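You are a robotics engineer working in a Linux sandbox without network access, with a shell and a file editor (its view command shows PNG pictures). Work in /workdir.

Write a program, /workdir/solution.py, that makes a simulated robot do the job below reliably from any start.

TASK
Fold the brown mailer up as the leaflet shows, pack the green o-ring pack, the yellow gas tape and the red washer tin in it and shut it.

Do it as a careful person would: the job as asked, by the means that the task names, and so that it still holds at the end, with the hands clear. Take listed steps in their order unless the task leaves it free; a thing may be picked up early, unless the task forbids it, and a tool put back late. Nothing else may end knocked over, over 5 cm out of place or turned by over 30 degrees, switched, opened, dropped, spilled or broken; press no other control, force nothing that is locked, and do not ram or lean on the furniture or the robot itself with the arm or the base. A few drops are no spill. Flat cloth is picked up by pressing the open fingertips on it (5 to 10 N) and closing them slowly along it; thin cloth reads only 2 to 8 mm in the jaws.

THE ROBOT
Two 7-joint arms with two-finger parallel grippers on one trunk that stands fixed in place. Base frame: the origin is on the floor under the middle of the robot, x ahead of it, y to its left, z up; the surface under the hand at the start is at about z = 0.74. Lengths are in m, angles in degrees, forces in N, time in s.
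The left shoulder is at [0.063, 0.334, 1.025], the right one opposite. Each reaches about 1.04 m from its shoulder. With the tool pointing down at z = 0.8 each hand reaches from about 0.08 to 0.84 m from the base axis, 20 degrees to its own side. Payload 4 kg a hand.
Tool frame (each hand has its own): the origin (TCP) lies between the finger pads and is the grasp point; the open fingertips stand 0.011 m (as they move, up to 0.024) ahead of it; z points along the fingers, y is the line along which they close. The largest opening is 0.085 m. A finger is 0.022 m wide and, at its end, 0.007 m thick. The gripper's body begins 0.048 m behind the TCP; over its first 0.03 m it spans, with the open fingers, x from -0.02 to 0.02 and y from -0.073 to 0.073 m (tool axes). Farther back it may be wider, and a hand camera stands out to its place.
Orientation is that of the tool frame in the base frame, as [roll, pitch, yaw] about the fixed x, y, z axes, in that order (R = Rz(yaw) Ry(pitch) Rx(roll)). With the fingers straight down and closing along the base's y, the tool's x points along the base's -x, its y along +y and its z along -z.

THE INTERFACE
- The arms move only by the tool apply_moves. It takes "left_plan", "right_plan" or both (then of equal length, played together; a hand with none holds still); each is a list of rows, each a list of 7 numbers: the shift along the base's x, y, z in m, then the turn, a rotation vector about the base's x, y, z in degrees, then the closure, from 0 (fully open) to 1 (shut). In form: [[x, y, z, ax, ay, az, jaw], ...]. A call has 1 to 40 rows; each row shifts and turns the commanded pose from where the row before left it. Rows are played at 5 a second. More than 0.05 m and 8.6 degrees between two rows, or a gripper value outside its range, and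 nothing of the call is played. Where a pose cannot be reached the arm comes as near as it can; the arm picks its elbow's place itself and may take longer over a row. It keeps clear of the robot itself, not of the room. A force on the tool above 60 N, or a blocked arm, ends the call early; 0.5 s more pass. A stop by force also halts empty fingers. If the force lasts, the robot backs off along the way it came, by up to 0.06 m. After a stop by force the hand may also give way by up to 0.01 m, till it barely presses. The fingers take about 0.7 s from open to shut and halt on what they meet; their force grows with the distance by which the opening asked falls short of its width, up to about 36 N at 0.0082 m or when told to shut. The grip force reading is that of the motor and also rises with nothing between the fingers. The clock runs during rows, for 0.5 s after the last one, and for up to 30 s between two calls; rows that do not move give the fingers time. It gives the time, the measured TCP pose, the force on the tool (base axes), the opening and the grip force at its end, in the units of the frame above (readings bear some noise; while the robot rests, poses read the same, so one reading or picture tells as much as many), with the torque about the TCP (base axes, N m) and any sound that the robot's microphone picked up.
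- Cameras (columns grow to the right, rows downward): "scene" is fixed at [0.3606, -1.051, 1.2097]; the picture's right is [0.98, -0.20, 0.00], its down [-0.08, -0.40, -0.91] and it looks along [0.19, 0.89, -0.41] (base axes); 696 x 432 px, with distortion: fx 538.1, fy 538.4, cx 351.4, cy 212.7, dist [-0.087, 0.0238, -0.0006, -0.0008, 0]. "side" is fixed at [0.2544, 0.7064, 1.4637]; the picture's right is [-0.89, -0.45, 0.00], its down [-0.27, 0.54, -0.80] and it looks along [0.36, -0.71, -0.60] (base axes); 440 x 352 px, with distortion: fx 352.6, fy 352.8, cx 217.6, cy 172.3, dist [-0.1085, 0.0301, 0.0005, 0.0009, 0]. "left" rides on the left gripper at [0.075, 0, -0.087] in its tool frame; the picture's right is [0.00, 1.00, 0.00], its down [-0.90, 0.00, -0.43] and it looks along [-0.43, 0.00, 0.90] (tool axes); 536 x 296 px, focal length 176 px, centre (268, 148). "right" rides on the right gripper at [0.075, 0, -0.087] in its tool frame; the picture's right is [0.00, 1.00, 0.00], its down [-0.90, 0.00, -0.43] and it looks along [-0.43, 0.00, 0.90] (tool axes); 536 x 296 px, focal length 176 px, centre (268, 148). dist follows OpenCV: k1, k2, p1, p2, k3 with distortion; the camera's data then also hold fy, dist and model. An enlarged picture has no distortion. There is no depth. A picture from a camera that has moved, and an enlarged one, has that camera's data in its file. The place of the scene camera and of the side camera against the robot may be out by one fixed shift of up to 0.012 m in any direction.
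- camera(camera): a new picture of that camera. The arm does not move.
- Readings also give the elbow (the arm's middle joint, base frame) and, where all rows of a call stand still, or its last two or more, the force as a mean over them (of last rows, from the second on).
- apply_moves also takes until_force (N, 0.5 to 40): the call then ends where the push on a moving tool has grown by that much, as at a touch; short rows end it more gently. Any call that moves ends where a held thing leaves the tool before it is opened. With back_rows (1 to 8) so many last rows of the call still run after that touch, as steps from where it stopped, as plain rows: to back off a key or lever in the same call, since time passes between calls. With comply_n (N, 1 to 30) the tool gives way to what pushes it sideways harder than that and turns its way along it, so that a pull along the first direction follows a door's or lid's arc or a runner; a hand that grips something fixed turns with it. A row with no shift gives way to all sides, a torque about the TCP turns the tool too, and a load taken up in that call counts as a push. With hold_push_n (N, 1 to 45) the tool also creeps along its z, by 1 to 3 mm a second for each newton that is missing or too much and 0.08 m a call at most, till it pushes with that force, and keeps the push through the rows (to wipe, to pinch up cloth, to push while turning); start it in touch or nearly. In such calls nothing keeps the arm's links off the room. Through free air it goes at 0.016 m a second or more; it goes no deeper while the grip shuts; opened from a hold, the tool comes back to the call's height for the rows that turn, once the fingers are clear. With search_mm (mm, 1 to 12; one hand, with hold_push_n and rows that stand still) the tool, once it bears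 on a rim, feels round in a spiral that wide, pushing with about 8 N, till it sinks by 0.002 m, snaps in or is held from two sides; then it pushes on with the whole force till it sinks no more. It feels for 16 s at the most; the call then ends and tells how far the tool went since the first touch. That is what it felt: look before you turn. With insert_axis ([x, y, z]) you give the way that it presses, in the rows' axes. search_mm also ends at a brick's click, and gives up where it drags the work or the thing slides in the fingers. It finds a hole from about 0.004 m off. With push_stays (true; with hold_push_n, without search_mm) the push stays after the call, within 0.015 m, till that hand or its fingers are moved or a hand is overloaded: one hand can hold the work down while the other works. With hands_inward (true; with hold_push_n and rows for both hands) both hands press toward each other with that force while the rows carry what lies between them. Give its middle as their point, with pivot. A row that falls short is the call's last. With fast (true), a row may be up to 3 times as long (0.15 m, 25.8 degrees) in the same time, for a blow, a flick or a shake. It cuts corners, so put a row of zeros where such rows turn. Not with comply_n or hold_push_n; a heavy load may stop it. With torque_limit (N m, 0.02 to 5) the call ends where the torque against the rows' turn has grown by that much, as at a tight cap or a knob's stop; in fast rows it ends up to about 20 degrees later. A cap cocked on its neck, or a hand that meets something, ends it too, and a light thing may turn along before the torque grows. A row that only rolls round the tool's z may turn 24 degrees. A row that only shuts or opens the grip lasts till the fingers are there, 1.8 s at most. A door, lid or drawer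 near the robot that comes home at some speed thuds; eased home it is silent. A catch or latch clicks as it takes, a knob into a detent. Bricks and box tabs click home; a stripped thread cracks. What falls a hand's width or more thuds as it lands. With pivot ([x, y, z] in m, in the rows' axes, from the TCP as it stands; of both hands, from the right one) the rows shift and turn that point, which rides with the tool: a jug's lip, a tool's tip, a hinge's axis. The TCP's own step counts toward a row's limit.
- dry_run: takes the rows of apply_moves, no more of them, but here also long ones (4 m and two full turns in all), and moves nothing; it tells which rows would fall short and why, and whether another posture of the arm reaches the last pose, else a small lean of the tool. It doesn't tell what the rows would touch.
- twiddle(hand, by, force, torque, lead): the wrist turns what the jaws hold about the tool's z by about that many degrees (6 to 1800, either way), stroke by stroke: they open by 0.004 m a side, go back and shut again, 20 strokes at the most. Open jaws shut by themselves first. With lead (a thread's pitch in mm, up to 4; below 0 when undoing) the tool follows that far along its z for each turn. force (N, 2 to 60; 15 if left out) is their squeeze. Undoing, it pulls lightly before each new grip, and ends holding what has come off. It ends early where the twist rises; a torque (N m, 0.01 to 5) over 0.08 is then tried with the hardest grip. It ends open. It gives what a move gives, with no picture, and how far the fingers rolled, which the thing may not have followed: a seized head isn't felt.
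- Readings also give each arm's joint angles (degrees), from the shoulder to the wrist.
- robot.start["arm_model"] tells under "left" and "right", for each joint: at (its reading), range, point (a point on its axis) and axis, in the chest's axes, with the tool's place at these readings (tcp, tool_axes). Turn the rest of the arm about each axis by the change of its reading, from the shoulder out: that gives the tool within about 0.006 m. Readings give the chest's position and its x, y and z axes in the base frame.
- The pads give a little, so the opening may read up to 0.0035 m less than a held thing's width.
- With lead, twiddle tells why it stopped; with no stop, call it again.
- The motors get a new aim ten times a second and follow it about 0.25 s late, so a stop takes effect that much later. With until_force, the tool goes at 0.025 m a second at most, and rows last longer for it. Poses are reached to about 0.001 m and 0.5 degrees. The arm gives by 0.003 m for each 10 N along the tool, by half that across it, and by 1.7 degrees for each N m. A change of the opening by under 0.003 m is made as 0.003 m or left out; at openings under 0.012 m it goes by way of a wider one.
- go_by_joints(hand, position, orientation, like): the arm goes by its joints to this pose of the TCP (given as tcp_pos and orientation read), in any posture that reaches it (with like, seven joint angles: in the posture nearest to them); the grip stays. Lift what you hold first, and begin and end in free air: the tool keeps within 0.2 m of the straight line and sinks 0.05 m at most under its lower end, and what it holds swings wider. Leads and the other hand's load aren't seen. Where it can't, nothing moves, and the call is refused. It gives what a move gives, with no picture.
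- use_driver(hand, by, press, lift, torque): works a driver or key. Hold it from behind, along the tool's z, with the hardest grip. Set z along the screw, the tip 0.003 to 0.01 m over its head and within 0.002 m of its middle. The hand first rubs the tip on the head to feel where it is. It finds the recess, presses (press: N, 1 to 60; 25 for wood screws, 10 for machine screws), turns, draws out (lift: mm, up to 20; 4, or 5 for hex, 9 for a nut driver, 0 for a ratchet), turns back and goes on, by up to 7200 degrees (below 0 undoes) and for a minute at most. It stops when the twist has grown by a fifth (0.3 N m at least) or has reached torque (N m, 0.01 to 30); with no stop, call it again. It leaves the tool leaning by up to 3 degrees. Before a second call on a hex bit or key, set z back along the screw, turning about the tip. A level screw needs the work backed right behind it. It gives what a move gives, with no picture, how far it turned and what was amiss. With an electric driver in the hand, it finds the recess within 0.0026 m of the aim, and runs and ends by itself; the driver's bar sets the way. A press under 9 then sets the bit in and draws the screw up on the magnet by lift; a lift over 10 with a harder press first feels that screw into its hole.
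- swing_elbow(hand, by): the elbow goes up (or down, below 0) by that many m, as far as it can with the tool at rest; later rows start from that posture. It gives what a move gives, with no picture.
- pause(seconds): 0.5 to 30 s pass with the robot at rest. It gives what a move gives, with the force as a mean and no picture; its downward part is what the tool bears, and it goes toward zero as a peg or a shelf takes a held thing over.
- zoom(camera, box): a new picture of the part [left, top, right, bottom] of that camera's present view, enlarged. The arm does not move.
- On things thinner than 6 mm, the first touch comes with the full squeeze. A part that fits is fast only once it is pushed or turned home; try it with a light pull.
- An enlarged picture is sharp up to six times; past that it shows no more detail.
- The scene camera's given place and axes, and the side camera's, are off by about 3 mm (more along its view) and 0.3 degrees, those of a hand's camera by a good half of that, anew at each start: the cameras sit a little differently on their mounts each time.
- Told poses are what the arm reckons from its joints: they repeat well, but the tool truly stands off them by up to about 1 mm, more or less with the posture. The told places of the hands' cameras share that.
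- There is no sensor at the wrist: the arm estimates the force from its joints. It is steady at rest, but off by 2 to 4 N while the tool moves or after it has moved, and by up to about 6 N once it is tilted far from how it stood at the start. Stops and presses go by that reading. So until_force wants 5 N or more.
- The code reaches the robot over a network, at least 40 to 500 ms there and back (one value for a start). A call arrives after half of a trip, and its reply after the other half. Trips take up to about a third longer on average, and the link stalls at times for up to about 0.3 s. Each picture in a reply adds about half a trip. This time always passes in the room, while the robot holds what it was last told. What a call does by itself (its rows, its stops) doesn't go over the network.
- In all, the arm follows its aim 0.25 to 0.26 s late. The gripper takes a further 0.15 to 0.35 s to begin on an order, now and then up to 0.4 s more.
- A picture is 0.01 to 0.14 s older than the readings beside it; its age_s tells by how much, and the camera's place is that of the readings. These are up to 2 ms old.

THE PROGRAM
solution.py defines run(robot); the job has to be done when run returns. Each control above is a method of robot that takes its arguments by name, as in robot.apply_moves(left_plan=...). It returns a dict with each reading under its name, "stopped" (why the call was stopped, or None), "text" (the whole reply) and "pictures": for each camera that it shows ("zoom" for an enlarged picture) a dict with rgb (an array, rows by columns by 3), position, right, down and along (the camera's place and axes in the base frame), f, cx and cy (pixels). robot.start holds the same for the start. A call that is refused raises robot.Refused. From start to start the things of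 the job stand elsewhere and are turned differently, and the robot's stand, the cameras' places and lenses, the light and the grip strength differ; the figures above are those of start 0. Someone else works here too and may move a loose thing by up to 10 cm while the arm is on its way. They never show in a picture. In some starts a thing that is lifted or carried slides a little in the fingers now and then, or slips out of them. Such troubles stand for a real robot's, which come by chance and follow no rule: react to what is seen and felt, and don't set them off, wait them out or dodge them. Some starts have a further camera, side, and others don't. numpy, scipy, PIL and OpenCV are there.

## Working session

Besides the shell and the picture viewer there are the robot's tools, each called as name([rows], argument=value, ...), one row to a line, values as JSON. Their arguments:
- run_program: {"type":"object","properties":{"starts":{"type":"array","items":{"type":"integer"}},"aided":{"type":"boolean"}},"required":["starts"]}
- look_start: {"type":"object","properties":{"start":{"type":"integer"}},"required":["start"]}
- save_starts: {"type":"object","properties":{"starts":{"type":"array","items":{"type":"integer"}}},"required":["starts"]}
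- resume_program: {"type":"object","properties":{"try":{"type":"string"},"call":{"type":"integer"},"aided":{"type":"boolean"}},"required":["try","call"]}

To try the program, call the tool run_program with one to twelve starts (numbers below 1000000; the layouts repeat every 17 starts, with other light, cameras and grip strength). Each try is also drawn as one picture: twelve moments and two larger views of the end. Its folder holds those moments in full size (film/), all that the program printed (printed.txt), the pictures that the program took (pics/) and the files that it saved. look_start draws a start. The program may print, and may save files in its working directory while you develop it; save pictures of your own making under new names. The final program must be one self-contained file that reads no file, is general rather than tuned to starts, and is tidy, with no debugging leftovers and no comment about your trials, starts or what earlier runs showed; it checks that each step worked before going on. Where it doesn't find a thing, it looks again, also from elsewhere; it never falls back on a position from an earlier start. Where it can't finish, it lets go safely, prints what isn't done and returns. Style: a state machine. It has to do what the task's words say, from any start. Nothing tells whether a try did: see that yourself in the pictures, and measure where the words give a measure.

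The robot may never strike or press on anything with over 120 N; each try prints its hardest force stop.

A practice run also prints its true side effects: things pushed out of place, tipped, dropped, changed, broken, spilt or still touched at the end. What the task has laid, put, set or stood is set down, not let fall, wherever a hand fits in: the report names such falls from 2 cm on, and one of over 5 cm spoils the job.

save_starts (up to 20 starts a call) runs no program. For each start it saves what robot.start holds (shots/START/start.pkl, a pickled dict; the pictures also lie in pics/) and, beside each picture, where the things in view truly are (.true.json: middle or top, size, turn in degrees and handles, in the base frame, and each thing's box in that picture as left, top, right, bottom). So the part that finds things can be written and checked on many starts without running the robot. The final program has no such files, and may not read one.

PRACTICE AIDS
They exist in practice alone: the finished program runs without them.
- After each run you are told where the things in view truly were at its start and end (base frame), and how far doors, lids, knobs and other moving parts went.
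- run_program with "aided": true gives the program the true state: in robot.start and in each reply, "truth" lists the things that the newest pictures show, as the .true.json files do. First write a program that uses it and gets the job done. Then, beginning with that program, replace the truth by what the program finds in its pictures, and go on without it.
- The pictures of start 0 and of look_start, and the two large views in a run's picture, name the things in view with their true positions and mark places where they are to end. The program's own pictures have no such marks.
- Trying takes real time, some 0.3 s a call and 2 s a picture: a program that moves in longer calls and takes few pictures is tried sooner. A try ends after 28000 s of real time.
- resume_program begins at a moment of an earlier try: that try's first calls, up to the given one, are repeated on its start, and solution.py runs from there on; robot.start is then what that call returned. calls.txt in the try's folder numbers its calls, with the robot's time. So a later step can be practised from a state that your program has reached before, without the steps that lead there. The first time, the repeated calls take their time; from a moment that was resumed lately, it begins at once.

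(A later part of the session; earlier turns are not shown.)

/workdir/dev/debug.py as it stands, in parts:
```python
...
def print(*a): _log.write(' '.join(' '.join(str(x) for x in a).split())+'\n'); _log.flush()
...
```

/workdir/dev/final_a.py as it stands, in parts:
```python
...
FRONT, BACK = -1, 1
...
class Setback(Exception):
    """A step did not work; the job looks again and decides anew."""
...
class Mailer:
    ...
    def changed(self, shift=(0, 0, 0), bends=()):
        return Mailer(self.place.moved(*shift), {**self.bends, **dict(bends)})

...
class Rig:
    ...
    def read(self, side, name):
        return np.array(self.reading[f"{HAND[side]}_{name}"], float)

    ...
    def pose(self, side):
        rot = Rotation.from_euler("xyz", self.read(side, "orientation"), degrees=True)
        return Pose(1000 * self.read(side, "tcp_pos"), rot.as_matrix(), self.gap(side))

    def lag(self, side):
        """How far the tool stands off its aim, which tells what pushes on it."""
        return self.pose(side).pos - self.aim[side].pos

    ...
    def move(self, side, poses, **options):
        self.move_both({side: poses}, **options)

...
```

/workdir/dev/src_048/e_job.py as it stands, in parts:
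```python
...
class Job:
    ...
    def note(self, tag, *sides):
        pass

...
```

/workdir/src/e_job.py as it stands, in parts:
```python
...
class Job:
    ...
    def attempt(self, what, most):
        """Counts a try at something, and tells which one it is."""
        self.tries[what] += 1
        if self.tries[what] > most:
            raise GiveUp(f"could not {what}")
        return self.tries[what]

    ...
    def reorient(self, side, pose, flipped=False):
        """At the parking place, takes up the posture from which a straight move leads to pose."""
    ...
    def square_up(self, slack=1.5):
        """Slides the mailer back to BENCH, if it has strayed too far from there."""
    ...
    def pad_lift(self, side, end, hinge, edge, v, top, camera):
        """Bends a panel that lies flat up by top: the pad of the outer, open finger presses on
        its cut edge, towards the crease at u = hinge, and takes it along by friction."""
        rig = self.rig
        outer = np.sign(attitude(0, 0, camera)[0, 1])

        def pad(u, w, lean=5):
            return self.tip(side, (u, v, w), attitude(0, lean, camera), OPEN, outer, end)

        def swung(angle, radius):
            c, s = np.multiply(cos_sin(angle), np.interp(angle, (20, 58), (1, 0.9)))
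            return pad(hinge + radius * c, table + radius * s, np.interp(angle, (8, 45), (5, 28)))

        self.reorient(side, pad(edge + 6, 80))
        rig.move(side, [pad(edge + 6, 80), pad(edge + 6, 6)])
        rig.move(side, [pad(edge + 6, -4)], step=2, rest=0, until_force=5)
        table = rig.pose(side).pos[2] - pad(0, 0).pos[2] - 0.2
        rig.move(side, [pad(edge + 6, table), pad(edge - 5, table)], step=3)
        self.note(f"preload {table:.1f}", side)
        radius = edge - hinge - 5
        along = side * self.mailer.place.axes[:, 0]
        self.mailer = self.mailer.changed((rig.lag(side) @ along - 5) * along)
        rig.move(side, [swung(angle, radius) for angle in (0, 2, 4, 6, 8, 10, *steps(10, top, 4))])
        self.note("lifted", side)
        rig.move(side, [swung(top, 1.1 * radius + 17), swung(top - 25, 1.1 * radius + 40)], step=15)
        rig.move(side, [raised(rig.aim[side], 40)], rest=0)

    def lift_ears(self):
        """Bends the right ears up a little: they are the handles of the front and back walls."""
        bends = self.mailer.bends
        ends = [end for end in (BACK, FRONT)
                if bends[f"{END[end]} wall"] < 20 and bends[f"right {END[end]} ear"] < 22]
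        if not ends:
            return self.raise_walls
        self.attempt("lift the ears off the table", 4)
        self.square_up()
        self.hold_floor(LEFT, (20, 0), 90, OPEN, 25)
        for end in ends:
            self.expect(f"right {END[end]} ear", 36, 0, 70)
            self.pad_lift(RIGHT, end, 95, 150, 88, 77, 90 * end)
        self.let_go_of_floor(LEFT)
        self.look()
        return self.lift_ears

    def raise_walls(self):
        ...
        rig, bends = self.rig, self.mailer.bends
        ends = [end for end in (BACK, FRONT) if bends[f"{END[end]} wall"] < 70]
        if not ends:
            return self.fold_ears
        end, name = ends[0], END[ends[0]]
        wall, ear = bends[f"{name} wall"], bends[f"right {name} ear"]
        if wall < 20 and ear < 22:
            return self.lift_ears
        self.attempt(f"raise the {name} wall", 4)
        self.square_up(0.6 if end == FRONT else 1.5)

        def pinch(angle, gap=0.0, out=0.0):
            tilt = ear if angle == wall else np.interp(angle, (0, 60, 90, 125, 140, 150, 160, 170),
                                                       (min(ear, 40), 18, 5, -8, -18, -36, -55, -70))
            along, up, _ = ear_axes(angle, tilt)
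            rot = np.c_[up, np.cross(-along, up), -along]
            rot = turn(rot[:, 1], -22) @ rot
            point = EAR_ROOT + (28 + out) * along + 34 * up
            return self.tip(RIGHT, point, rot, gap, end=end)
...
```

```bash
cd /workdir && cat src/a_head.py src/b_model.py src/d_rig.py
```

```text
"""Fold a roll-end mailer up from its flat blank, pack three things in it and shut it.

Lengths are in mm and angles in degrees; only the class Rig speaks to the robot, in metres.
The mailer's frame has its origin on the table under the middle of the floor panel, u to the
right, v towards the lid and w up. Moves are written for the right hand on the right half of
the mailer and mirrored for the left. The states of the job are the methods of the class Job.
"""
import re
from collections import Counter, namedtuple

import cv2
import numpy as np
from scipy.spatial.transform import Rotation

TABLE = 740.0
RIGHT, LEFT = 1, -1
SIDES = (RIGHT, LEFT)
FRONT, BACK = -1, 1
HAND = {RIGHT: "right", LEFT: "left"}
END = {FRONT: "front", BACK: "back"}


class Setback(Exception):
    """A step did not work; the job looks again and decides anew."""


class GiveUp(Exception):
    """A step has failed too often."""


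# --------------------------------------------------------------------------------- geometry

def vec(*values):
    return np.array(values, float)


def unit(v):
    return v / np.linalg.norm(v, axis=-1, keepdims=True)


def cos_sin(angle):
    return np.cos(np.radians(angle)), np.sin(np.radians(angle))


def wrap(angle):
    return (angle + 180.0) % 360.0 - 180.0


def turn(axis, angle):
    return Rotation.from_rotvec(np.asarray(axis, float) * angle, degrees=True).as_matrix()


def turn_between(a, b):
    """Rotation vector, in degrees, that takes orientation a to orientation b."""
    return Rotation.from_matrix(b @ a.T).as_rotvec(degrees=True)


def nearest_rotation(m):
    u, _, vt = np.linalg.svd(m)
    return u @ vt


def steps(first, last, most):
    """Evenly spaced values after first up to last, no further apart than most."""
    return np.linspace(first, last, int(np.ceil(abs(last - first) / most)) + 1)[1:]


X, Y, Z = np.eye(3)


class Place:
    """A frame on the table top."""

    def __init__(self, x, y, yaw):
        self.x, self.y, self.yaw = float(x), float(y), float(yaw)
        self.origin = vec(x, y, TABLE)
        self.axes = turn(Z, yaw)

    def to_base(self, points):
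        return np.asarray(points, float) @ self.axes.T + self.origin

    def from_base(self, points):
        return (np.asarray(points, float) - self.origin) @ self.axes

    def moved(self, dx, dy, dyaw):
        return Place(self.x + dx, self.y + dy, self.yaw + dyaw)

    def offset_to(self, other):
        return vec(other.x - self.x, other.y - self.y, wrap(other.yaw - self.yaw))


# ------------------------------------------------------------------------------- the mailer

CARD = 2.8
HALF = CARD / 2
Panel = namedtuple("Panel", "parent outline edges")


def blank_panels():
    """The panels of the flat blank, parents first. Each outline begins with its crease;
    edges tells for each of its sides whether it is that crease (h), cut (c) or neither."""
    panels = {
        "floor": Panel(None, [(-98, -59), (98, -59), (98, 59), (-98, 59)], "----"),
        "front wall": Panel("floor", [(-95.5, -59), (95.5, -59), (95.5, -127.7), (11, -127.7),
                                      (-11, -127.7), (-95.5, -127.7)], "h-c-c-"),
        "back wall": Panel("floor", [(-95.5, 59), (95.5, 59), (95.5, 128), (-95.5, 128)], "h---"),
        "lid": Panel("back wall", [(-87, 128), (87, 128), (87, 242), (-87, 242)], "h---"),
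        "tuck": Panel("lid", [(-83, 242), (83, 242), (82, 288), (77, 300), (65, 305), (-65, 305),
                              (-77, 300), (-82, 288)], "hccccccc"),
    }
    ear = [(95.5, 62), (95.5, 126.5), (126, 124.5), (150, 110.5), (150, 66), (146, 62)]
    for side, hand in HAND.items():
        half = {
            "front ear": Panel("front wall", [(u, -v) for u, v in ear], "hccc-c"),
            "back ear": Panel("back wall", ear, "hccc-c"),
            "outer": Panel("floor", [(98, -60.5), (98, 60.5), (167, 60.5), (167, -60.5)], "hc-c"),
            "top": Panel(hand + " outer", [(167, -57), (167, 57), (174, 57), (174, -57)], "h---"),
            "inner": Panel(hand + " top", [(174, -56.7), (174, 56.7), (239.5, 54), (239.5, 42),
                                           (239.5, 21), (239.5, -21), (239.5, -42), (239.5, -54)],
                           "hcc-c-cc"),
            "wing": Panel("lid", [(87, 131), (87, 235), (146, 215.5), (146, 179), (130, 160),
                                  (116, 145), (99, 133.5)], "hcccccc"),
        }
        for name, (parent, outline, edges) in half.items():
            panels[f"{hand} {name}"] = Panel(parent, [(side * u, v) for u, v in outline], edges)
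    return {name: p._replace(outline=np.c_[p.outline, np.full(len(p.outline), HALF)])
            for name, p in panels.items()}


PANELS = blank_panels()
NAMES = list(PANELS)
PARENT = np.array([NAMES.index(p.parent or "floor") for p in PANELS.values()])


def outward_sides(outline):
    """Outward normals of a convex outline's sides, in its plane."""
    normals = unit(np.cross(np.roll(outline, -1, 0) - outline, Z))
    return normals * np.sign(np.sum(normals * (outline - outline.mean(0)), 1))[:, None]


OUTWARD = [outward_sides(p.outline) for p in PANELS.values()]
Marks = namedtuple("Marks", "panel point along outward crease")


def edge_marks(spacing=9.0):
    """Points along every crease and cut edge of the blank, by which it is seen."""
    marks = []
    for index, panel in enumerate(PANELS.values()):
        ends = np.roll(panel.outline, -1, 0)
        for a, b, outward, kind in zip(panel.outline, ends, OUTWARD[index], panel.edges):
            count = 0 if kind == "-" else int(np.linalg.norm(b - a) / spacing)
            marks += [(index, a + (b - a) * (k + 0.5) / count, unit(b - a), outward, kind == "h")
                      for k in range(count)]
    return Marks(*map(np.array, zip(*marks)))


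MARKS = edge_marks()


class Mailer:
    """Where the mailer is and how far each crease is bent."""

    def __init__(self, place, bends=None):
        self.place = place
        self.bends = bends or dict.fromkeys(NAMES, 0.0)

    def changed(self, shift=(0, 0, 0), bends=()):
        return Mailer(self.place.moved(*shift), {**self.bends, **dict(bends)})

    def frames(self):
        """Rotation and shift of each panel from the flat blank into the base frame."""
        rots, shifts = [self.place.axes], [self.place.origin]
        for index in range(1, len(NAMES)):
            hinge = PANELS[NAMES[index]].outline[0]
            bend = turn(np.cross(Z, OUTWARD[index][0]), self.bends[NAMES[index]])
            rot, shift = rots[PARENT[index]], shifts[PARENT[index]]
            rots.append(rot @ bend)
            shifts.append(shift + rot @ (hinge - bend @ hinge))
        return np.array(rots), np.array(shifts)

    def locate(self, panels, points):
        rots, shifts = self.frames()
        return np.einsum("nij,nj->ni", rots[panels], points) + shifts[panels]

    def marks_seen_from(self, eye):
        """Panel, point in the blank and direction of the marks that no panel hides from eye.
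        The points are moved onto that face or corner of the card which shows the edge."""
        rots, shifts = self.frames()
        eyes = np.einsum("nji,nj->ni", rots, eye - shifts)
        own, parent = MARKS.panel, PARENT[MARKS.panel]
        sight = eyes[own] - MARKS.point
        facing = np.sign(sight[:, 2])
        lift = Z * (facing * (np.sum(sight * MARKS.outward, 1) < 0))[:, None]
        parent_up = np.einsum("nji,nj->ni", rots[own], rots[parent][:, :, 2])
        inside = np.where((facing > 0) & (eyes[parent, 2] > HALF), 1.0, -1.0)
        corner = inside[:, None] * (Z + parent_up) / np.maximum(1 + parent_up[:, 2:], 0.7)
        points = MARKS.point + HALF * np.where(MARKS.crease[:, None], corner, lift)

        base = np.einsum("nij,nj->ni", rots[own], points) + shifts[own]
        seen = np.ones(len(own), bool)
        for index, panel in enumerate(PANELS.values()):
            start = (base - shifts[index]) @ rots[index]
            ray = unit(eyes[index] - start)
            reach = (HALF - start[:, 2]) / np.where(np.abs(ray[:, 2]) < 1e-6, 1e-6, ray[:, 2])
            hit = start + ray * reach[:, None]
            beyond = hit @ OUTWARD[index].T - np.sum(panel.outline * OUTWARD[index], 1)
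            touching = (own == index) | (MARKS.crease & (parent == index))
            seen &= (reach < 0.5) | (beyond.max(1) > np.where(touching, -1.5, 1.0))
        return own[seen], points[seen], MARKS.along[seen]


# -------------------------------------------------------------------------------- the robot

OPEN = 85.0
Pose = namedtuple("Pose", "pos rot gap")


def tip_reach(gap):
    """How far the fingertips stand ahead of the TCP at this opening."""
    return np.sqrt(57.0 ** 2 - (gap / 2 - 5.3) ** 2) - 32.75


def attitude(lean_to, lean, camera):
    """Fingers down with the camera at azimuth camera, the wrist then leant towards lean_to."""
    return turn(turn(Z, lean_to) @ Y, lean) @ turn(Z, camera + 180) @ np.diag([-1.0, 1, -1])


def tip_pose(place, side, point, rot, gap=0.0, finger=0, end=BACK):
    """Pose with the fingertips at point: their middle, or the inner edge of finger +1 or -1
    along the tool's y. Point and rot are mirrored for the left side and for the front end."""
    mirror = np.diag([side, end, 1.0])
    tcp = np.asarray(point, float) - rot @ vec(0, finger * gap / 2, tip_reach(gap))
    return Pose(place.to_base(mirror @ tcp),
                place.axes @ mirror @ rot @ np.diag([1.0, side * end, 1.0]), gap)


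def raised(pose, height):
    return pose._replace(pos=pose.pos + height * Z)


class Arm:
    """Kinematics of one arm, to choose postures and to tell what is within reach."""

    def __init__(self, model, chest):
        self.zero = np.array(model["at"])
        self.low, self.high = np.array(model["range"]).T + [[2], [-2]]
        self.points = 1000 * np.array(model["point"]) + chest
        self.axes = unit(np.array(model["axis"]))
        self.cross = np.array([np.cross(np.eye(3), axis) for axis in self.axes])
        self.tcp = 1000 * np.array(model["tcp"]) + chest
        self.tool = nearest_rotation(np.array(model["tool_axes"]).T)

    def forward(self, joints):
        rot, shift, points, axes = np.eye(3), np.zeros(3), [], []
        for point, axis, cross, c, s in zip(self.points, self.axes, self.cross,
                                            *cos_sin(joints - self.zero)):
            points.append(rot @ point + shift)
            axes.append(rot @ axis)
            bend = np.eye(3) + s * cross + (1 - c) * cross @ cross
            shift, rot = shift + rot @ (point - bend @ point), rot @ bend
        return rot @ self.tcp + shift, rot @ self.tool, np.array(points), np.array(axes)

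    def wrist(self, pose):
        """Where the wrist is in that pose, from the shoulder."""
        return pose.pos - 310 * pose.rot[:, 2] - self.points[1]

    def drawn_in(self, pose):
        """That pose, moved level towards the shoulder if it would stretch the arm out."""
        wrist = self.wrist(pose)
        excess = np.hypot(*wrist[:2]) - np.sqrt(max(715 ** 2 - wrist[2] ** 2, 0))
        return pose._replace(pos=pose.pos - max(excess, 0) * unit(wrist * (1, 1, 0)))

    def solve(self, pose, joints, rounds=60, elbow_up=1.0):
        """Joint angles near joints for pose; also the miss and the elbow's height."""
        joints = np.array(joints, float)
        for k in range(rounds):
            tcp, rot, points, axes = self.forward(joints)
            miss = np.r_[(pose.pos - tcp) / 1000, 0.3 * np.radians(turn_between(rot, pose.rot))]
            jacobian = np.r_[np.cross(axes, tcp - points).T / 1000, 0.3 * axes.T]
            inverse = jacobian.T @ np.linalg.inv(jacobian @ jacobian.T + 1e-4 * np.eye(6))
            wish = np.r_[np.cross(axes[:3], points[3] - points[:3])[:, 2] / 1000, np.zeros(4)]
            wish = elbow_up * wish + 0.6 * (np.exp((self.low - joints) / 8) - np.exp((joints - self.high) / 8))
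            wish -= inverse @ (jacobian @ wish)
            change = np.degrees(inverse @ miss + wish * (0.5 if k < rounds - 8 else 0))
            change *= min(1, 15 / max(np.abs(change).max(), 1e-9))
            joints = np.clip(joints + change, self.low, self.high)
        return joints, 1000 * np.linalg.norm(miss), points[3, 2]

    def posture(self, pose, flipped=False):
        """The best joint angles for pose, with the wrist bent the usual or the other way."""
        wrist = self.wrist(pose)
        heading = np.degrees(np.arctan2(wrist[1], wrist[0])) * self.axes[0, 2]
        found = []
        for roll in (-100, 0, 100):
            for twist, bend in ((110, -60), (-110, -60)) if flipped else ((0, 70), (0, -40)):
                joints, miss, elbow = self.solve(pose, [heading, 30, 0, 90, twist, bend, roll])
                room = min(np.minimum(joints - self.low, self.high - joints).min(), 28)
                cost = miss - elbow / 500 - room / 50 + 2 * ((joints[5] < 0) != flipped)
                found.append((cost, joints, miss))
        return min(found, key=lambda f: f[0])[1:]


class Rig:
    """Both arms and their cameras."""

    def __init__(self, robot):
        self.robot, self.reading = robot, robot.start
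        chest = 1000 * np.array(robot.start["chest position"])
        self.arms = {s: Arm(robot.start["arm_model"][HAND[s]], chest) for s in SIDES}
        self.aim = {s: self.pose(s) for s in SIDES}
        self.mounts = {s: np.zeros(6) for s in SIDES}
        self.clicks = 0
        self.lenses = {s: self.lens(s) for s in SIDES}

    def call(self, name, **arguments):
        try:
            reply = getattr(self.robot, name)(**arguments)
        except self.robot.Refused as refusal:
            raise Setback(f"{name} was refused: {refusal}") from None
        if "left_tcp_pos" in reply:
            self.reading = reply
        self.clicks += "".join(re.findall(r"heard: .*", reply["text"])).count("click")
        return reply

    def read(self, side, name):
        return np.array(self.reading[f"{HAND[side]}_{name}"], float)

    def gap(self, side):
        return 1000 * float(self.read(side, "finger_gap"))

    def pose(self, side):
        rot = Rotation.from_euler("xyz", self.read(side, "orientation"), degrees=True)
        return Pose(1000 * self.read(side, "tcp_pos"), rot.as_matrix(), self.gap(side))

    def lag(self, side):
        """How far the tool stands off its aim, which tells what pushes on it."""
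        return self.pose(side).pos - self.aim[side].pos

    def settle(self, side):
        self.aim[side] = self.pose(side)._replace(gap=self.aim[side].gap)

    def hover(self, poses):
        """Brings hands (side: pose) to rest in free air, where an aim that was lost under load shows."""
        for _ in range(2):
            self.move_both({side: [pose] for side, pose in poses.items()}, rest=2)
            astray = [side for side, pose in poses.items() if np.linalg.norm(self.lag(side)) > 1.5
                      or np.linalg.norm(turn_between(self.pose(side).rot, pose.rot)) > 1]
            if not astray:
                break
            for side in astray:
                self.settle(side)

    def interpolate(self, paths, step, swing):
        """The paths of the hands, in step with each other, cut into one pose per row."""
        rows = {side: [] for side in paths}
        last = {side: self.aim[side] for side in paths}
        for goals in zip(*paths.values()):
            ways = [(side, goal, last[side], turn_between(last[side].rot, goal.rot))
                    for side, goal in zip(paths, goals)]
            count = int(np.ceil(max(max(np.linalg.norm(goal.pos - start.pos) / step,
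                                        np.linalg.norm(spin) / swing, 0.5)
                                    for _, goal, start, spin in ways) - 1e-6))
            for side, goal, start, spin in ways:
                rows[side] += [Pose(start.pos + t * (goal.pos - start.pos), turn(spin, t) @ start.rot,
                                    start.gap + t * (goal.gap - start.gap))
                               for t in np.arange(1, count + 1) / count]
                last[side] = goal
        return rows

    def plan(self, side, poses):
        rows, last = [], self.aim[side]
        for pose in poses:
            rows.append([*((pose.pos - last.pos) / 1000), *turn_between(last.rot, pose.rot),
                         np.clip(1 - pose.gap / OPEN, 0, 1)])
            last = pose
        return np.array(rows).tolist()

    def move_both(self, paths, step=40.0, swing=8.0, rest=1, carrying=False, **options):
        """Plays the paths (side: poses). A flap that slides out of the fingers stops a call
        as a lost load does; unless the hand is carrying, the rest of the path is then played."""
        rows = {side: poses + poses[-1:] * rest
                for side, poses in self.interpolate(paths, step, swing).items()}
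        while any(rows.values()):
            reply = self.call("apply_moves", **options,
                              **{HAND[s] + "_plan": self.plan(s, rows[s][:40]) for s in rows})
            stop, row = reply["stopped"], re.search(r"stopped in row (\d+)", reply["text"])
            short = np.array(re.findall(r"short by ([\d.]+) m and ([\d.]+)", reply["text"]), float)
            played = max(int(row.group(1)), 1) if stop and row else 40
            for side, poses in rows.items():
                self.aim[side] = poses[:played][-1]
                if stop or short.size or "hold_push_n" in options:
                    self.settle(side)
            if short.size and np.any(short > (0.01, 4)):
                raise Setback("a pose was out of reach")
            if stop and "by as much as was asked" in stop:
                return
            if stop and (carrying or "left the tool" not in stop):
                raise Setback(stop)
            rows = {s: poses[played - bool(stop):] for s, poses in rows.items()}
            if stop or short.size:
                rows = self.interpolate(rows, step, swing)

    def move(self, side, poses, **options):
        self.move_both({side: poses}, **options)

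    def grip(self, side, gap, rest=4, **options):
        self.move(side, [self.aim[side]._replace(gap=gap)], rest=rest, **options)

    def jump(self, side, pose, joints):
        """Goes by the joints, through free air, to pose in the posture nearest to joints."""
        angles = Rotation.from_matrix(pose.rot).as_euler("xyz", degrees=True)
        for tries_left in (2, 1, 0):
            try:
                reply = self.call("go_by_joints", hand=HAND[side], position=(pose.pos / 1000).tolist(),
                                  orientation=angles.tolist(), like=np.asarray(joints).tolist())
                break
            except Setback:
                if not tries_left:
                    raise
        self.settle(side)
        if reply["stopped"]:
            raise Setback(reply["stopped"])

    def blockers(self):
        """Balls (x, y, z, radius) that cover both hands."""
        balls = []
        for side in SIDES:
            pos, rot, gap = self.pose(side)
            tip, half = tip_reach(gap), gap / 2
            own = [(0, 0, z, 46) for z in range(-95, -340, -40)] + [(0, 0, -62, 30)]
            for s in (1, -1):
                own += [(0, s * (half + 4), tip - back, 16) for back in (8, 20, 32)]
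                own += [(0, s * (half + 16), tip - 52, 23), (0, s * (half / 2 + 32), -56, 28)]
            own = np.array(own, float)
            balls.append(np.c_[pos + own[:, :3] @ rot.T, own[:, 3]])
        return np.vstack(balls)

    def view(self, side, around=None):
        """A new picture of that hand's camera, enlarged to the points around if given."""
        if around is None:
            picture = self.call("camera", camera=HAND[side])["pictures"][HAND[side]]
        else:
            lens, (pos, rot, _) = self.lenses[side], self.pose(side)
            seen = ((around - pos) @ rot - lens.eye) @ lens.axes
            pixels = lens.centre + lens.focal * seen[:, :2] / np.maximum(seen[:, 2:], 20)
            size = vec(lens.width, lens.height)
            low, high = np.clip(pixels.min(0) - 10, 0, size), np.clip(pixels.max(0) + 10, 0, size)
            half = size / 2 * np.clip(np.max((high - low) / size), 0.25, 1)
            middle = np.clip((low + high) / 2, half, size - half)
            box = [int(x) for x in (*(middle - half), *(middle + half))]
            picture = self.call("zoom", camera=HAND[side], box=box)["pictures"]["zoom"]
        return View(side, picture, self.mounts[side], self.blockers())

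    def lens(self, side):
        """That hand's camera in the frame of its tool."""
        lens, (pos, rot, _) = self.view(side), self.pose(side)
        lens.eye, lens.axes = (lens.eye - pos) @ rot, rot.T @ lens.axes
        return lens
```

```bash
cd /workdir && cat dev/l.sh; ls runs | tail -20; grep -h -n "preload" runs/05[6-9]_start*/printed.txt runs/060_start*/printed.txt | cut -c1-200 | awk '{print}' | head -5; for d in runs/05[6-9]_start* runs/060_start*; do echo -n "$d: "; grep -o "preload [-0-9.]*" $d/printed.txt | awk '{printf "%s ", $2}'; echo; done
```

```text
#!/bin/sh
# l.sh RUN_START FROMPATTERN: compact log tail
sed -n "/$2/,\$p" /workdir/runs/$1/log.txt | sed -E 's/ lag=\[[^]]*\]//g' | cut -c1-${3:-150}
056_start12
057_start10
057_start11
057_start2
057_start3
057_start4
057_start5
058_start13
058_start14
058_start15
058_start16
058_start8
058_start9
059_start15
060_start116
060_start17
060_start35
060_start57
060_start75
060_start97
runs/056_start12: 
runs/057_start10: 
runs/057_start11: 
runs/057_start2: 
runs/057_start3: 
runs/057_start4: 
runs/057_start5: 
runs/058_start13: 
runs/058_start14: 
runs/058_start15: 
runs/058_start16: 
runs/058_start8: 
runs/058_start9: 
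runs/059_start15: 
runs/060_start116: 
runs/060_start17: 
runs/060_start35: 
runs/060_start57: 
runs/060_start75: 
runs/060_start97: 
```

```bash
cd /workdir && grep -n -m 40 -E "lift_ears|hold|preload|lifted|look" runs/060_start35/printed.txt | cut -c1-260 | head -44
```

```text
(no output)
```

```bash
cd /workdir && for d in runs/05[6-9]_start* runs/060_start*; do echo -n "$d: "; grep -o "preload [-0-9.]*" $d/log.txt | awk '{printf "%s ", $2}'; echo; done; grep -n -E "lift_ears|hold|preload|lifted|look" runs/060_start35/log.txt | head -40 | cut -c1-250
```

```text
runs/056_start12: 
runs/057_start10: 0.8 0.8 0.6 0.7 0.7 
runs/057_start11: 0.6 0.5 0.2 0.4 0.2 
runs/057_start2: 1.4 1.1 1.2 0.8 0.7 
runs/057_start3: 1.1 0.7 0.6 0.9 0.6 
runs/057_start4: 1.2 0.9 0.9 0.3 0.8 
runs/057_start5: 0.5 0.3 0.6 0.5 0.7 
runs/058_start13: -0.6 -0.2 -0.4 0.9 0.6 
runs/058_start14: 0.3 0.5 0.4 0.6 0.6 
runs/058_start15: 0.2 0.1 0.4 0.9 0.6 
runs/058_start16: 1.4 1.4 1.6 0.9 0.6 0.7 
runs/058_start8: -0.1 0.4 1.0 0.8 0.7 
runs/058_start9: 0.4 0.6 0.7 0.6 1.0 
runs/059_start15: 
runs/060_start116: 0.4 0.2 0.4 0.7 
runs/060_start17: -0.8 -0.3 -0.5 0.5 
runs/060_start35: 2.5 3.4 2.5 3.2 0.7 0.6 0.5 0.2 -0.0 -0.1 
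runs/060_start57: 0.7 0.7 0.5 0.5 0.6 
runs/060_start75: 0.7 0.3 0.3 0.4 0.2 
runs/060_start97: 0.6 0.5 0.2 0.8 0.9 0.7 
46:#101 calibrate -> lift_ears t=201 at=[ 5. -6. -0.] err=[-0.4 2.1 -0.2]
47:#108 look 0.64 at=[ 5. -1. -0.] err=[ 0.1 7.1 -0.1]
48:#110 hold L lag=[0. 0. 0.] F=[ -5 -10 25] g=85.6 err=[0.1 7.3 0.1]
49:#115 preload 2.5 R lag=[-0.4 0.2 0.9] F=[0 1 3] g=85.1 err=[-0.1 7.4 0.1]
50:#116 lifted R lag=[-0.4 0.8 -0.7] F=[0 1 1] g=85.1 err=[-0. 12.8 0.2]
51:#124 preload 3.4 R lag=[0.8 0.6 0.2] F=[0 1 1] g=85.1 err=[-0.6 13.1 0.2]
52:#125 lifted R lag=[-0.1 0.1 -0.8] F=[ 1 3 -1] g=85.1 err=[-0.6 17.1 0.1]
53:#136 look 0.66 at=[ 6. -6. -0.] err=[ 0. 2.2 -0. ] rfe=2/0 rbe=1/0
54:#136 lift_ears -> lift_ears t=297 at=[ 6. -6. -0.] err=[ 0. 2.2 -0. ]
55:#140 look 0.64 at=[ 6. -2. -0.] err=[0.3 6.8 0. ] rfe=-6/0!
56:#142 hold L lag=[0. 0. 0.] F=[ -4 -11 26] g=85.6 err=[ 0.1 7.3 -0.1]
57:#147 preload 2.5 R lag=[0.7 0.1 0.8] F=[2 0 1] g=85.1 err=[ 0.1 7.3 -0.1]
58:#148 lifted R lag=[-0.6 -0. -0.1] F=[0 3 2] g=84.7 err=[ 0.1 11.6 -0.1]
59:#156 preload 3.2 R lag=[1.3 0.6 0.7] F=[0 2 2] g=85.1 err=[-0.1 11.6 -0. ]
60:#157 lifted R lag=[ 1.1 -0.5 -0.2] F=[0 3 0] g=84.7 err=[-0.1 15.3 0.1]
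61:#168 look 0.66 at=[ 6. -7. -0.] err=[ 0.1 2.4 -0.1] rfe=2/0 rbe=2/0
62:#168 lift_ears -> lift_ears t=387 at=[ 6. -7. -0.] err=[ 0.1 2.4 -0.1]
63:#172 look 0.63 at=[ 7. -7. -0.] err=[ 0.4 1.6 -0. ] rfe=3/0 rbe=3/0
64:#174 hold L lag=[0. 0. 0.] F=[-4 -9 26] g=85.6
65:#179 preload 0.7 R lag=[6. 1.8 0.1] F=[6 4 0] g=85.1
66:#180 lifted R lag=[-0. -0.2 -0.3] F=[ 1 1 -1] g=85.1 rbe=78
67:#188 preload 0.6 R lag=[ 4.8 -0.1 -0.5] F=[6 2 0] g=85.1 rbe=38
68:#189 lifted R lag=[ 0.3 -0.9 -0.4] F=[-1 3 -1] g=85.1 err=[-2.1 -0.4 0.3] rfe=77
70:#201 look 0.66 at=[ 8. -5. -1.] err=[-0.4 2.8 -0. ] rfe=40/39 rbe=40/38
71:#201 lift_ears -> lift_ears t=480 at=[ 8. -5. -1.] err=[-0.4 2.8 -0. ]
72:#201 lift_ears -> raise_walls t=480 at=[ 8. -5. -1.] err=[-0.4 2.8 -0. ]
75:#219 look 0.77 at=[ 4. -5. -1.] err=[-0.7 2.5 0.4] bw=88/? rbe=-9/-10 lbe=-24/?
78:#231 look 0.77 at=[ 7. -2. 0.] err=[0.3 2.6 0.1]
81:#249 look 0.82 at=[13. -2. 1.] err=[0.4 1.9 0. ] fw=88/? bw=82/? rfe=-10/-10 lfe=-24/-23
84:#252 look 0.80 at=[13. -2. 1.] err=[1.3 1.6 0.1]
85:#254 hold L lag=[0. 0. 0.] F=[-5 -9 26] g=86.0 err=[0.6 2.2 0.1]
90:#273 look 0.80 at=[13. -2. 1.] err=[-0.2 3. -0.2] fw=80/? bw=78/? rfe=83/86 rbe=87/85
92:#276 look 0.85 at=[13. -2. 1.] err=[-0.5 3.3 -0.1] rfe=82/86 rbe=80/85!
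93:#278 hold R lag=[0. 0. 0.] F=[ 5 -7 25] g=86.0 err=[-0.6 2.9 0.1]
98:#297 look 0.79 at=[14. -3. 1.] err=[-0.1 2.3 -0.1] fw=79/? bw=76/? rfe=82/86 rbe=80/85! lfe=91/86! lbe=89/?
101:#300 look 0.79 at=[14. -0. 1.] err=[ 0.2 4.7 -0. ]
102:#302 hold L lag=[0. 0. 0.] F=[-4 -8 20] g=85.6 err=[ 0.5 4.7 -0.1] lfe=80
105:#324 look 0.83 at=[14. -4. 0.] err=[ 0.2 2.6 -0. ] fw=89/? bw=88/? lfe=84/80!
108:#328 look 0.83 at=[14. -5. 0.] err=[0.2 1.9 0.2] lbe=80/84
109:#330 hold L lag=[0. 0. 0.] F=[ -5 -10 30] g=0.0
```

```bash
cd /workdir && cat dev/ed.py && cp -r src dev/src_060 && python3 - <<'EOF'
import re
p='src/e_job.py'
s=open(p).read()
old=s[s.index("        self.reorient(side, pad(edge + 6, 80))"):s.index("        rig.move(side, [swung(angle, radius) for angle in (0, 2, 4, 6, 8, 10")]
new='''        self.reorient(side, pad(edge + 14, 80))
        rig.move(side, [pad(edge + 14, 80), pad(edge + 14, 6)])
        rig.move(side, [pad(edge + 14, -4)], step=2, rest=0, until_force=5)
        table = rig.pose(side).pos[2] - pad(0, 0).pos[2] - 0.2
        along, radius = side * self.mailer.place.axes[:, 0], edge - hinge - 5
        rig.move(side, [pad(edge + 14, table)])
        for inward in (-1, 5, 11, 17):
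            rig.move(side, [pad(edge - inward, table)], step=3)
            if rig.lag(side) @ along > 3:
                break
        else:
            raise Setback("the edge of the card is not to be felt")
        self.note(f"preload {table:.1f} {inward}", side)
        self.mailer = self.mailer.changed((rig.lag(side) @ along - inward) * along)
'''
s=s.replace(old,new)
old='''        self.attempt(f"raise the {name} wall", 4)
        self.square_up(0.6 if end == FRONT else 1.5)
'''
new='''        if wall < 20:
            ear = max(ear, 35)
        self.attempt(f"raise the {name} wall", 4)
        self.square_up(0.6 if end == FRONT else 1.5)
'''
assert old in s
s=s.replace(old,new)
s=s.replace('self.attempt("lift the ears off the table", 4)','self.attempt("lift the ears off the table", 6)')
open(p,'w').write(s)
EOF
grep -h "preload" runs/05[7-8]_start*/log.txt runs/060_start*/log.txt | sed -E 's/.*preload ([-0-9.]+) ([RL]) lag=\[ *([-0-9.]+) .* F=\[ *([-0-9]+) .*/\2 \3 \4/' | sort -k2 -n | awk '{printf "%s:%s/%s ", $1,$2,$3}'; echo; cat dev/b.py
```

```text
def sub(f,a,b,n=1):
    f='/workdir/src/'+f if '/' not in f else f
    s=open(f).read(); assert s.count(a)==n,(a,s.count(a)); open(f,'w').write(s.replace(a,b))
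def between(f,a,b,new):
    f='/workdir/src/'+f; s=open(f).read(); assert s.count(a)==1,(a,s.count(a)); i=s.index(a); j=s.index(b,i) if b else len(s)
    open(f,'w').write(s[:i]+new+s[j:])
L:-9.1/-15 L:-9./-11 L:-8.7/-15 L:-8.6/-12 L:-8.3/-10 L:-8.3/-11 L:-8.2/-13 L:-6.7/-11 L:-6.5/-8 L:-6.1/-9 L:-6./-8 L:-5.8/-8 L:-5.6/-11 L:-5.3/-6 L:-5.2/-10 L:-5.2/-6 L:-5.2/-8 L:-5.1/-10 L:-5.1/-6 L:-5.1/-7 L:-5./-10 L:-5./-6 L:-5./-7 L:-4.9/-8 L:-4.9/-8 L:-4.7/-5 L:-4.7/-6 L:-4.7/-8 L:-4.6/-4 L:-4.5/-7 L:-4.5/-7 L:-4.5/-9 L:-4.4/-8 L:-3.6/-4 L:-3.1/-4 L:-2.7/-4 L:-1.1/-1 R:-0.4/0 R:0.4/3 R:0.5/3 R:0.5/3 R:0.7/2 R:0.8/0 R:0.9/2 R:1.3/0 R:1.3/4 R:1.4/1 R:1.4/3 R:1.6/4 R:1.6/5 R:1.7/2 R:2.1/5 R:2.8/6 R:3./4 R:3.4/3 R:3.7/4 R:3.9/7 R:3.9/8 R:4./5 R:4./7 R:4.3/8 R:4.4/5 R:4.5/6 R:4.5/7 R:4.6/9 R:4.8/6 R:4.9/10 R:4.9/8 R:5./9 R:5.1/6 R:5.1/7 R:5.2/10 R:5.2/7 R:5.2/9 R:5.3/7 R:5.6/8 R:5.7/9 R:5.8/10 R:5.8/8 R:6./6 R:6.1/10 R:6.1/10 R:6.2/7 R:6.2/9 R:6.2/9 R:6.3/10 R:6.4/6 R:6.5/8 R:6.6/8 R:6.8/8 R:7.1/8 R:7.6/10 R:7.7/8 R:7.8/8 R:8.5/10 
"""b.py [--resume run call] [--until a,b] [extra.py]: builds a dev solution.py"""
import sys,glob,base64,py_compile
a=sys.argv[1:]; s=''.join(open(f).read() for f in sorted(glob.glob('/workdir/src/[a-e]_*.py')))
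if '--final' not in a:
  s+=open('/workdir/dev/debug.py').read()
  while a:
    x=a.pop(0)
    if x=='--resume':
        d=sorted(glob.glob('/workdir/runs/'+a.pop(0)+'*'))[0]; s+='RESUME=%r\n'%base64.b64encode(open(d+'/c%03d.pkl'%int(a.pop(0)),'rb').read())
    elif x=='--until': s+='UNTIL=%r\n'%(tuple(a.pop(0).split(',')),)
    else: s+=open('/workdir/dev/'+x).read()
else: s=''.join(l for l in s.splitlines(True) if not l.lstrip().startswith('self.note('))
open('/workdir/solution.py','w').write(s); py_compile.compile('/workdir/solution.py',doraise=True)
```

```bash
cd /workdir && for f in runs/05[7-8]_start*/log.txt runs/060_start*/log.txt; do grep -B1 -A1 -E "preload [-0-9.]+ [RL] lag=\[ *-?[0-2]\." $f | sed "s|^|$(echo $f | cut -d/ -f2) |" | cut -c1-140; done | grep -v start35
```

```text
057_start11 #306 hold L lag=[0. 0. 0.] F=[-8 -8 31] g=0.0 err=[ 0. -3.9 0.4] fw=87
057_start11 #310 preload 0.2 R lag=[2.1 0.1 0.2] F=[5 0 3] g=85.1 err=[-0. -3.7 0.4]
057_start11 #311 lifted R lag=[-0.1 -0. 0.3] F=[1 1 2] g=85.1 ro=42 rt=25 ri=11
057_start11 --
057_start11 #350 hold R lag=[0. 0. 0.] F=[ 6 -8 31] g=0.0 err=[-0.6 2.9 -0.1]
057_start11 #354 preload 0.4 L lag=[-2.7 0.2 -0.1] F=[-4 1 3] g=85.1 err=[-0.7 2.7 -0. ]
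057_start11 #355 lifted L lag=[-0.3 0. -1.1] F=[1 4 0] g=85.1
057_start2 #67 hold L lag=[0. 0. 0.] F=[-6 -8 24] g=85.6 err=[-1.9 -2.9 0.1]
057_start2 #72 preload 1.4 R lag=[ 1.3 1.1 -0.4] F=[4 1 3] g=85.3 err=[-1.9 -2.9 0.1]
057_start2 #73 lifted R lag=[-0.1 0.9 -0.8] F=[2 0 0] g=85.3 err=[-3. 0.4 -0.4] rbe=77
057_start2 --
057_start2 #222 hold L lag=[0. 0. 0.] F=[-6 -9 30] g=0.0 err=[-1.6 -3.8 0.1] fw=86
057_start2 #227 preload 1.2 R lag=[ 1.6 0.7 -0.2] F=[ 5 -1 3] g=85.3 err=[-1.5 -3.4 0.1]
057_start2 #228 lifted R lag=[ 0.2 -0.6 -0.1] F=[2 0 1] g=85.3 ro=28 rt=46 ri=14
057_start3 #117 hold L lag=[0. 0. 0.] F=[-5 -8 26] g=85.5 err=[-0.6 -5. 0.3]
057_start3 #122 preload 1.1 R lag=[ 0.5 0.2 -0.3] F=[3 0 1] g=85.1 err=[-1.3 -5. 0.2]
057_start3 #123 lifted R lag=[-0. -0.4 -1.1] F=[ 1 -1 0] g=85.1 rbe=77
057_start3 --
057_start3 #272 hold L lag=[0. 0. 0.] F=[ -7 -10 31] g=0.0 err=[-1.5 -3.1 0.6] fw=86
057_start3 #277 preload 0.6 R lag=[2.8 0.3 0. ] F=[ 6 -1 2] g=85.1 err=[-1.5 -3.1 0.7]
057_start3 #278 lifted R lag=[0.2 0.3 0.3] F=[ 3 -1 0] g=85.1 bw=88 ro=51 rt=9 ri=8
058_start13 #246 hold L lag=[0. 0. 0.] F=[-9 -8 30] g=0.0 err=[ 0.6 -5.4 0. ] fw=88
058_start13 #250 preload -0.4 R lag=[1.6 0.1 0.2] F=[4 0 2] g=85.1 err=[ 0.4 -5.4 0.2]
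058_start13 #251 lifted R lag=[ 0.8 -0.4 0.5] F=[ 4 -1 0] g=85.1 err=[-0.2 -2. 0.2] bw=89 ro=42 rt=25 ri=11
058_start15 #151 hold L lag=[0. 0. 0.] F=[-4 -9 25] g=85.7 err=[ 0.8 -2.8 -0.3]
058_start15 #156 preload 0.2 R lag=[1.4 0.6 0.1] F=[ 1 -1 2] g=85.2 err=[ 0.9 -2.8 -0.2]
058_start15 #157 lifted R lag=[ 0.3 0.7 -0.3] F=[ 1 -3 0] g=85.2 rbe=77
058_start16 #292 hold R lag=[0. 0. 0.] F=[ 6 -10 30] g=0.0 err=[-0.7 4.7 -0.1]
058_start16 #296 preload 0.9 L lag=[-1.1 -0.5 0. ] F=[-1 0 -1] g=85.1 err=[-1. 4.2 -0.1]
058_start16 #297 lifted L lag=[-0.7 0.4 0.3] F=[-1 -2 0] g=85.1
058_start8 #86 hold L lag=[0. 0. 0.] F=[-6 -4 25] g=85.5 err=[-1.5 -4.1 0.2]
058_start8 #91 preload -0.1 R lag=[0.5 0.2 0.7] F=[ 3 -1 3] g=85.2 err=[-1.9 -4.1 0.2]
058_start8 #92 lifted R lag=[ 0.3 0.5 -0.3] F=[ 2 -3 1] g=85.2 err=[-2.7 0. -0.3] rbe=77
058_start8 --
058_start8 #229 hold L lag=[0. 0. 0.] F=[-7 -4 30] g=0.0 err=[-1.3 -4. 0.4] fw=86
058_start8 #233 preload 1.0 R lag=[ 1.4 0.9 -0.9] F=[3 1 2] g=85.2 err=[-1.3 -4. 0.4]
058_start8 #234 lifted R lag=[-0.1 0.9 -0.7] F=[ 2 -2 2] g=85.2 ro=28 rt=46 ri=14
060_start116 #110 hold L lag=[0. 0. 0.] F=[-3 -7 26] g=85.7 err=[ 0.1 -5.4 0. ]
060_start116 #115 preload 0.4 R lag=[ 0.4 -0.1 -0.1] F=[3 1 2] g=85.2 err=[-0.1 -5.1 0.1]
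060_start116 #116 lifted R lag=[ 0.4 0.1 -1.2] F=[ 2 -1 1] g=85.2 rbe=75
060_start116 --
060_start116 #265 hold L lag=[0. 0. 0.] F=[-2 -6 30] g=0.0 err=[-0.2 -5.2 -0.1] fw=87
060_start116 #269 preload 0.4 R lag=[ 0.9 -0.5 0. ] F=[2 0 3] g=85.2 err=[-0.3 -5.1 -0. ]
060_start116 #270 lifted R lag=[ 0.9 -0.7 -0.1] F=[2 1 2] g=85.2 ro=28 rt=45 ri=14
060_start17 #226 hold L lag=[0. 0. 0.] F=[-7 -8 30] g=0.0 err=[ 0.3 -4.1 0.1] fw=87
060_start17 #230 preload -0.5 R lag=[1.7 0.7 0.4] F=[2 2 1] g=85.0 err=[ 0.3 -3.7 0. ]
060_start17 #231 lifted R lag=[0.1 0.1 0.6] F=[ 1 -1 -1] g=85.0 ro=28 rt=45 ri=14
```

```bash
cd /workdir && python3 dev/b.py && python3 -c "print([s%17 for s in (35,206,225,249,268,287,305)])"
```

```text
[1, 2, 4, 11, 13, 15, 16]
```

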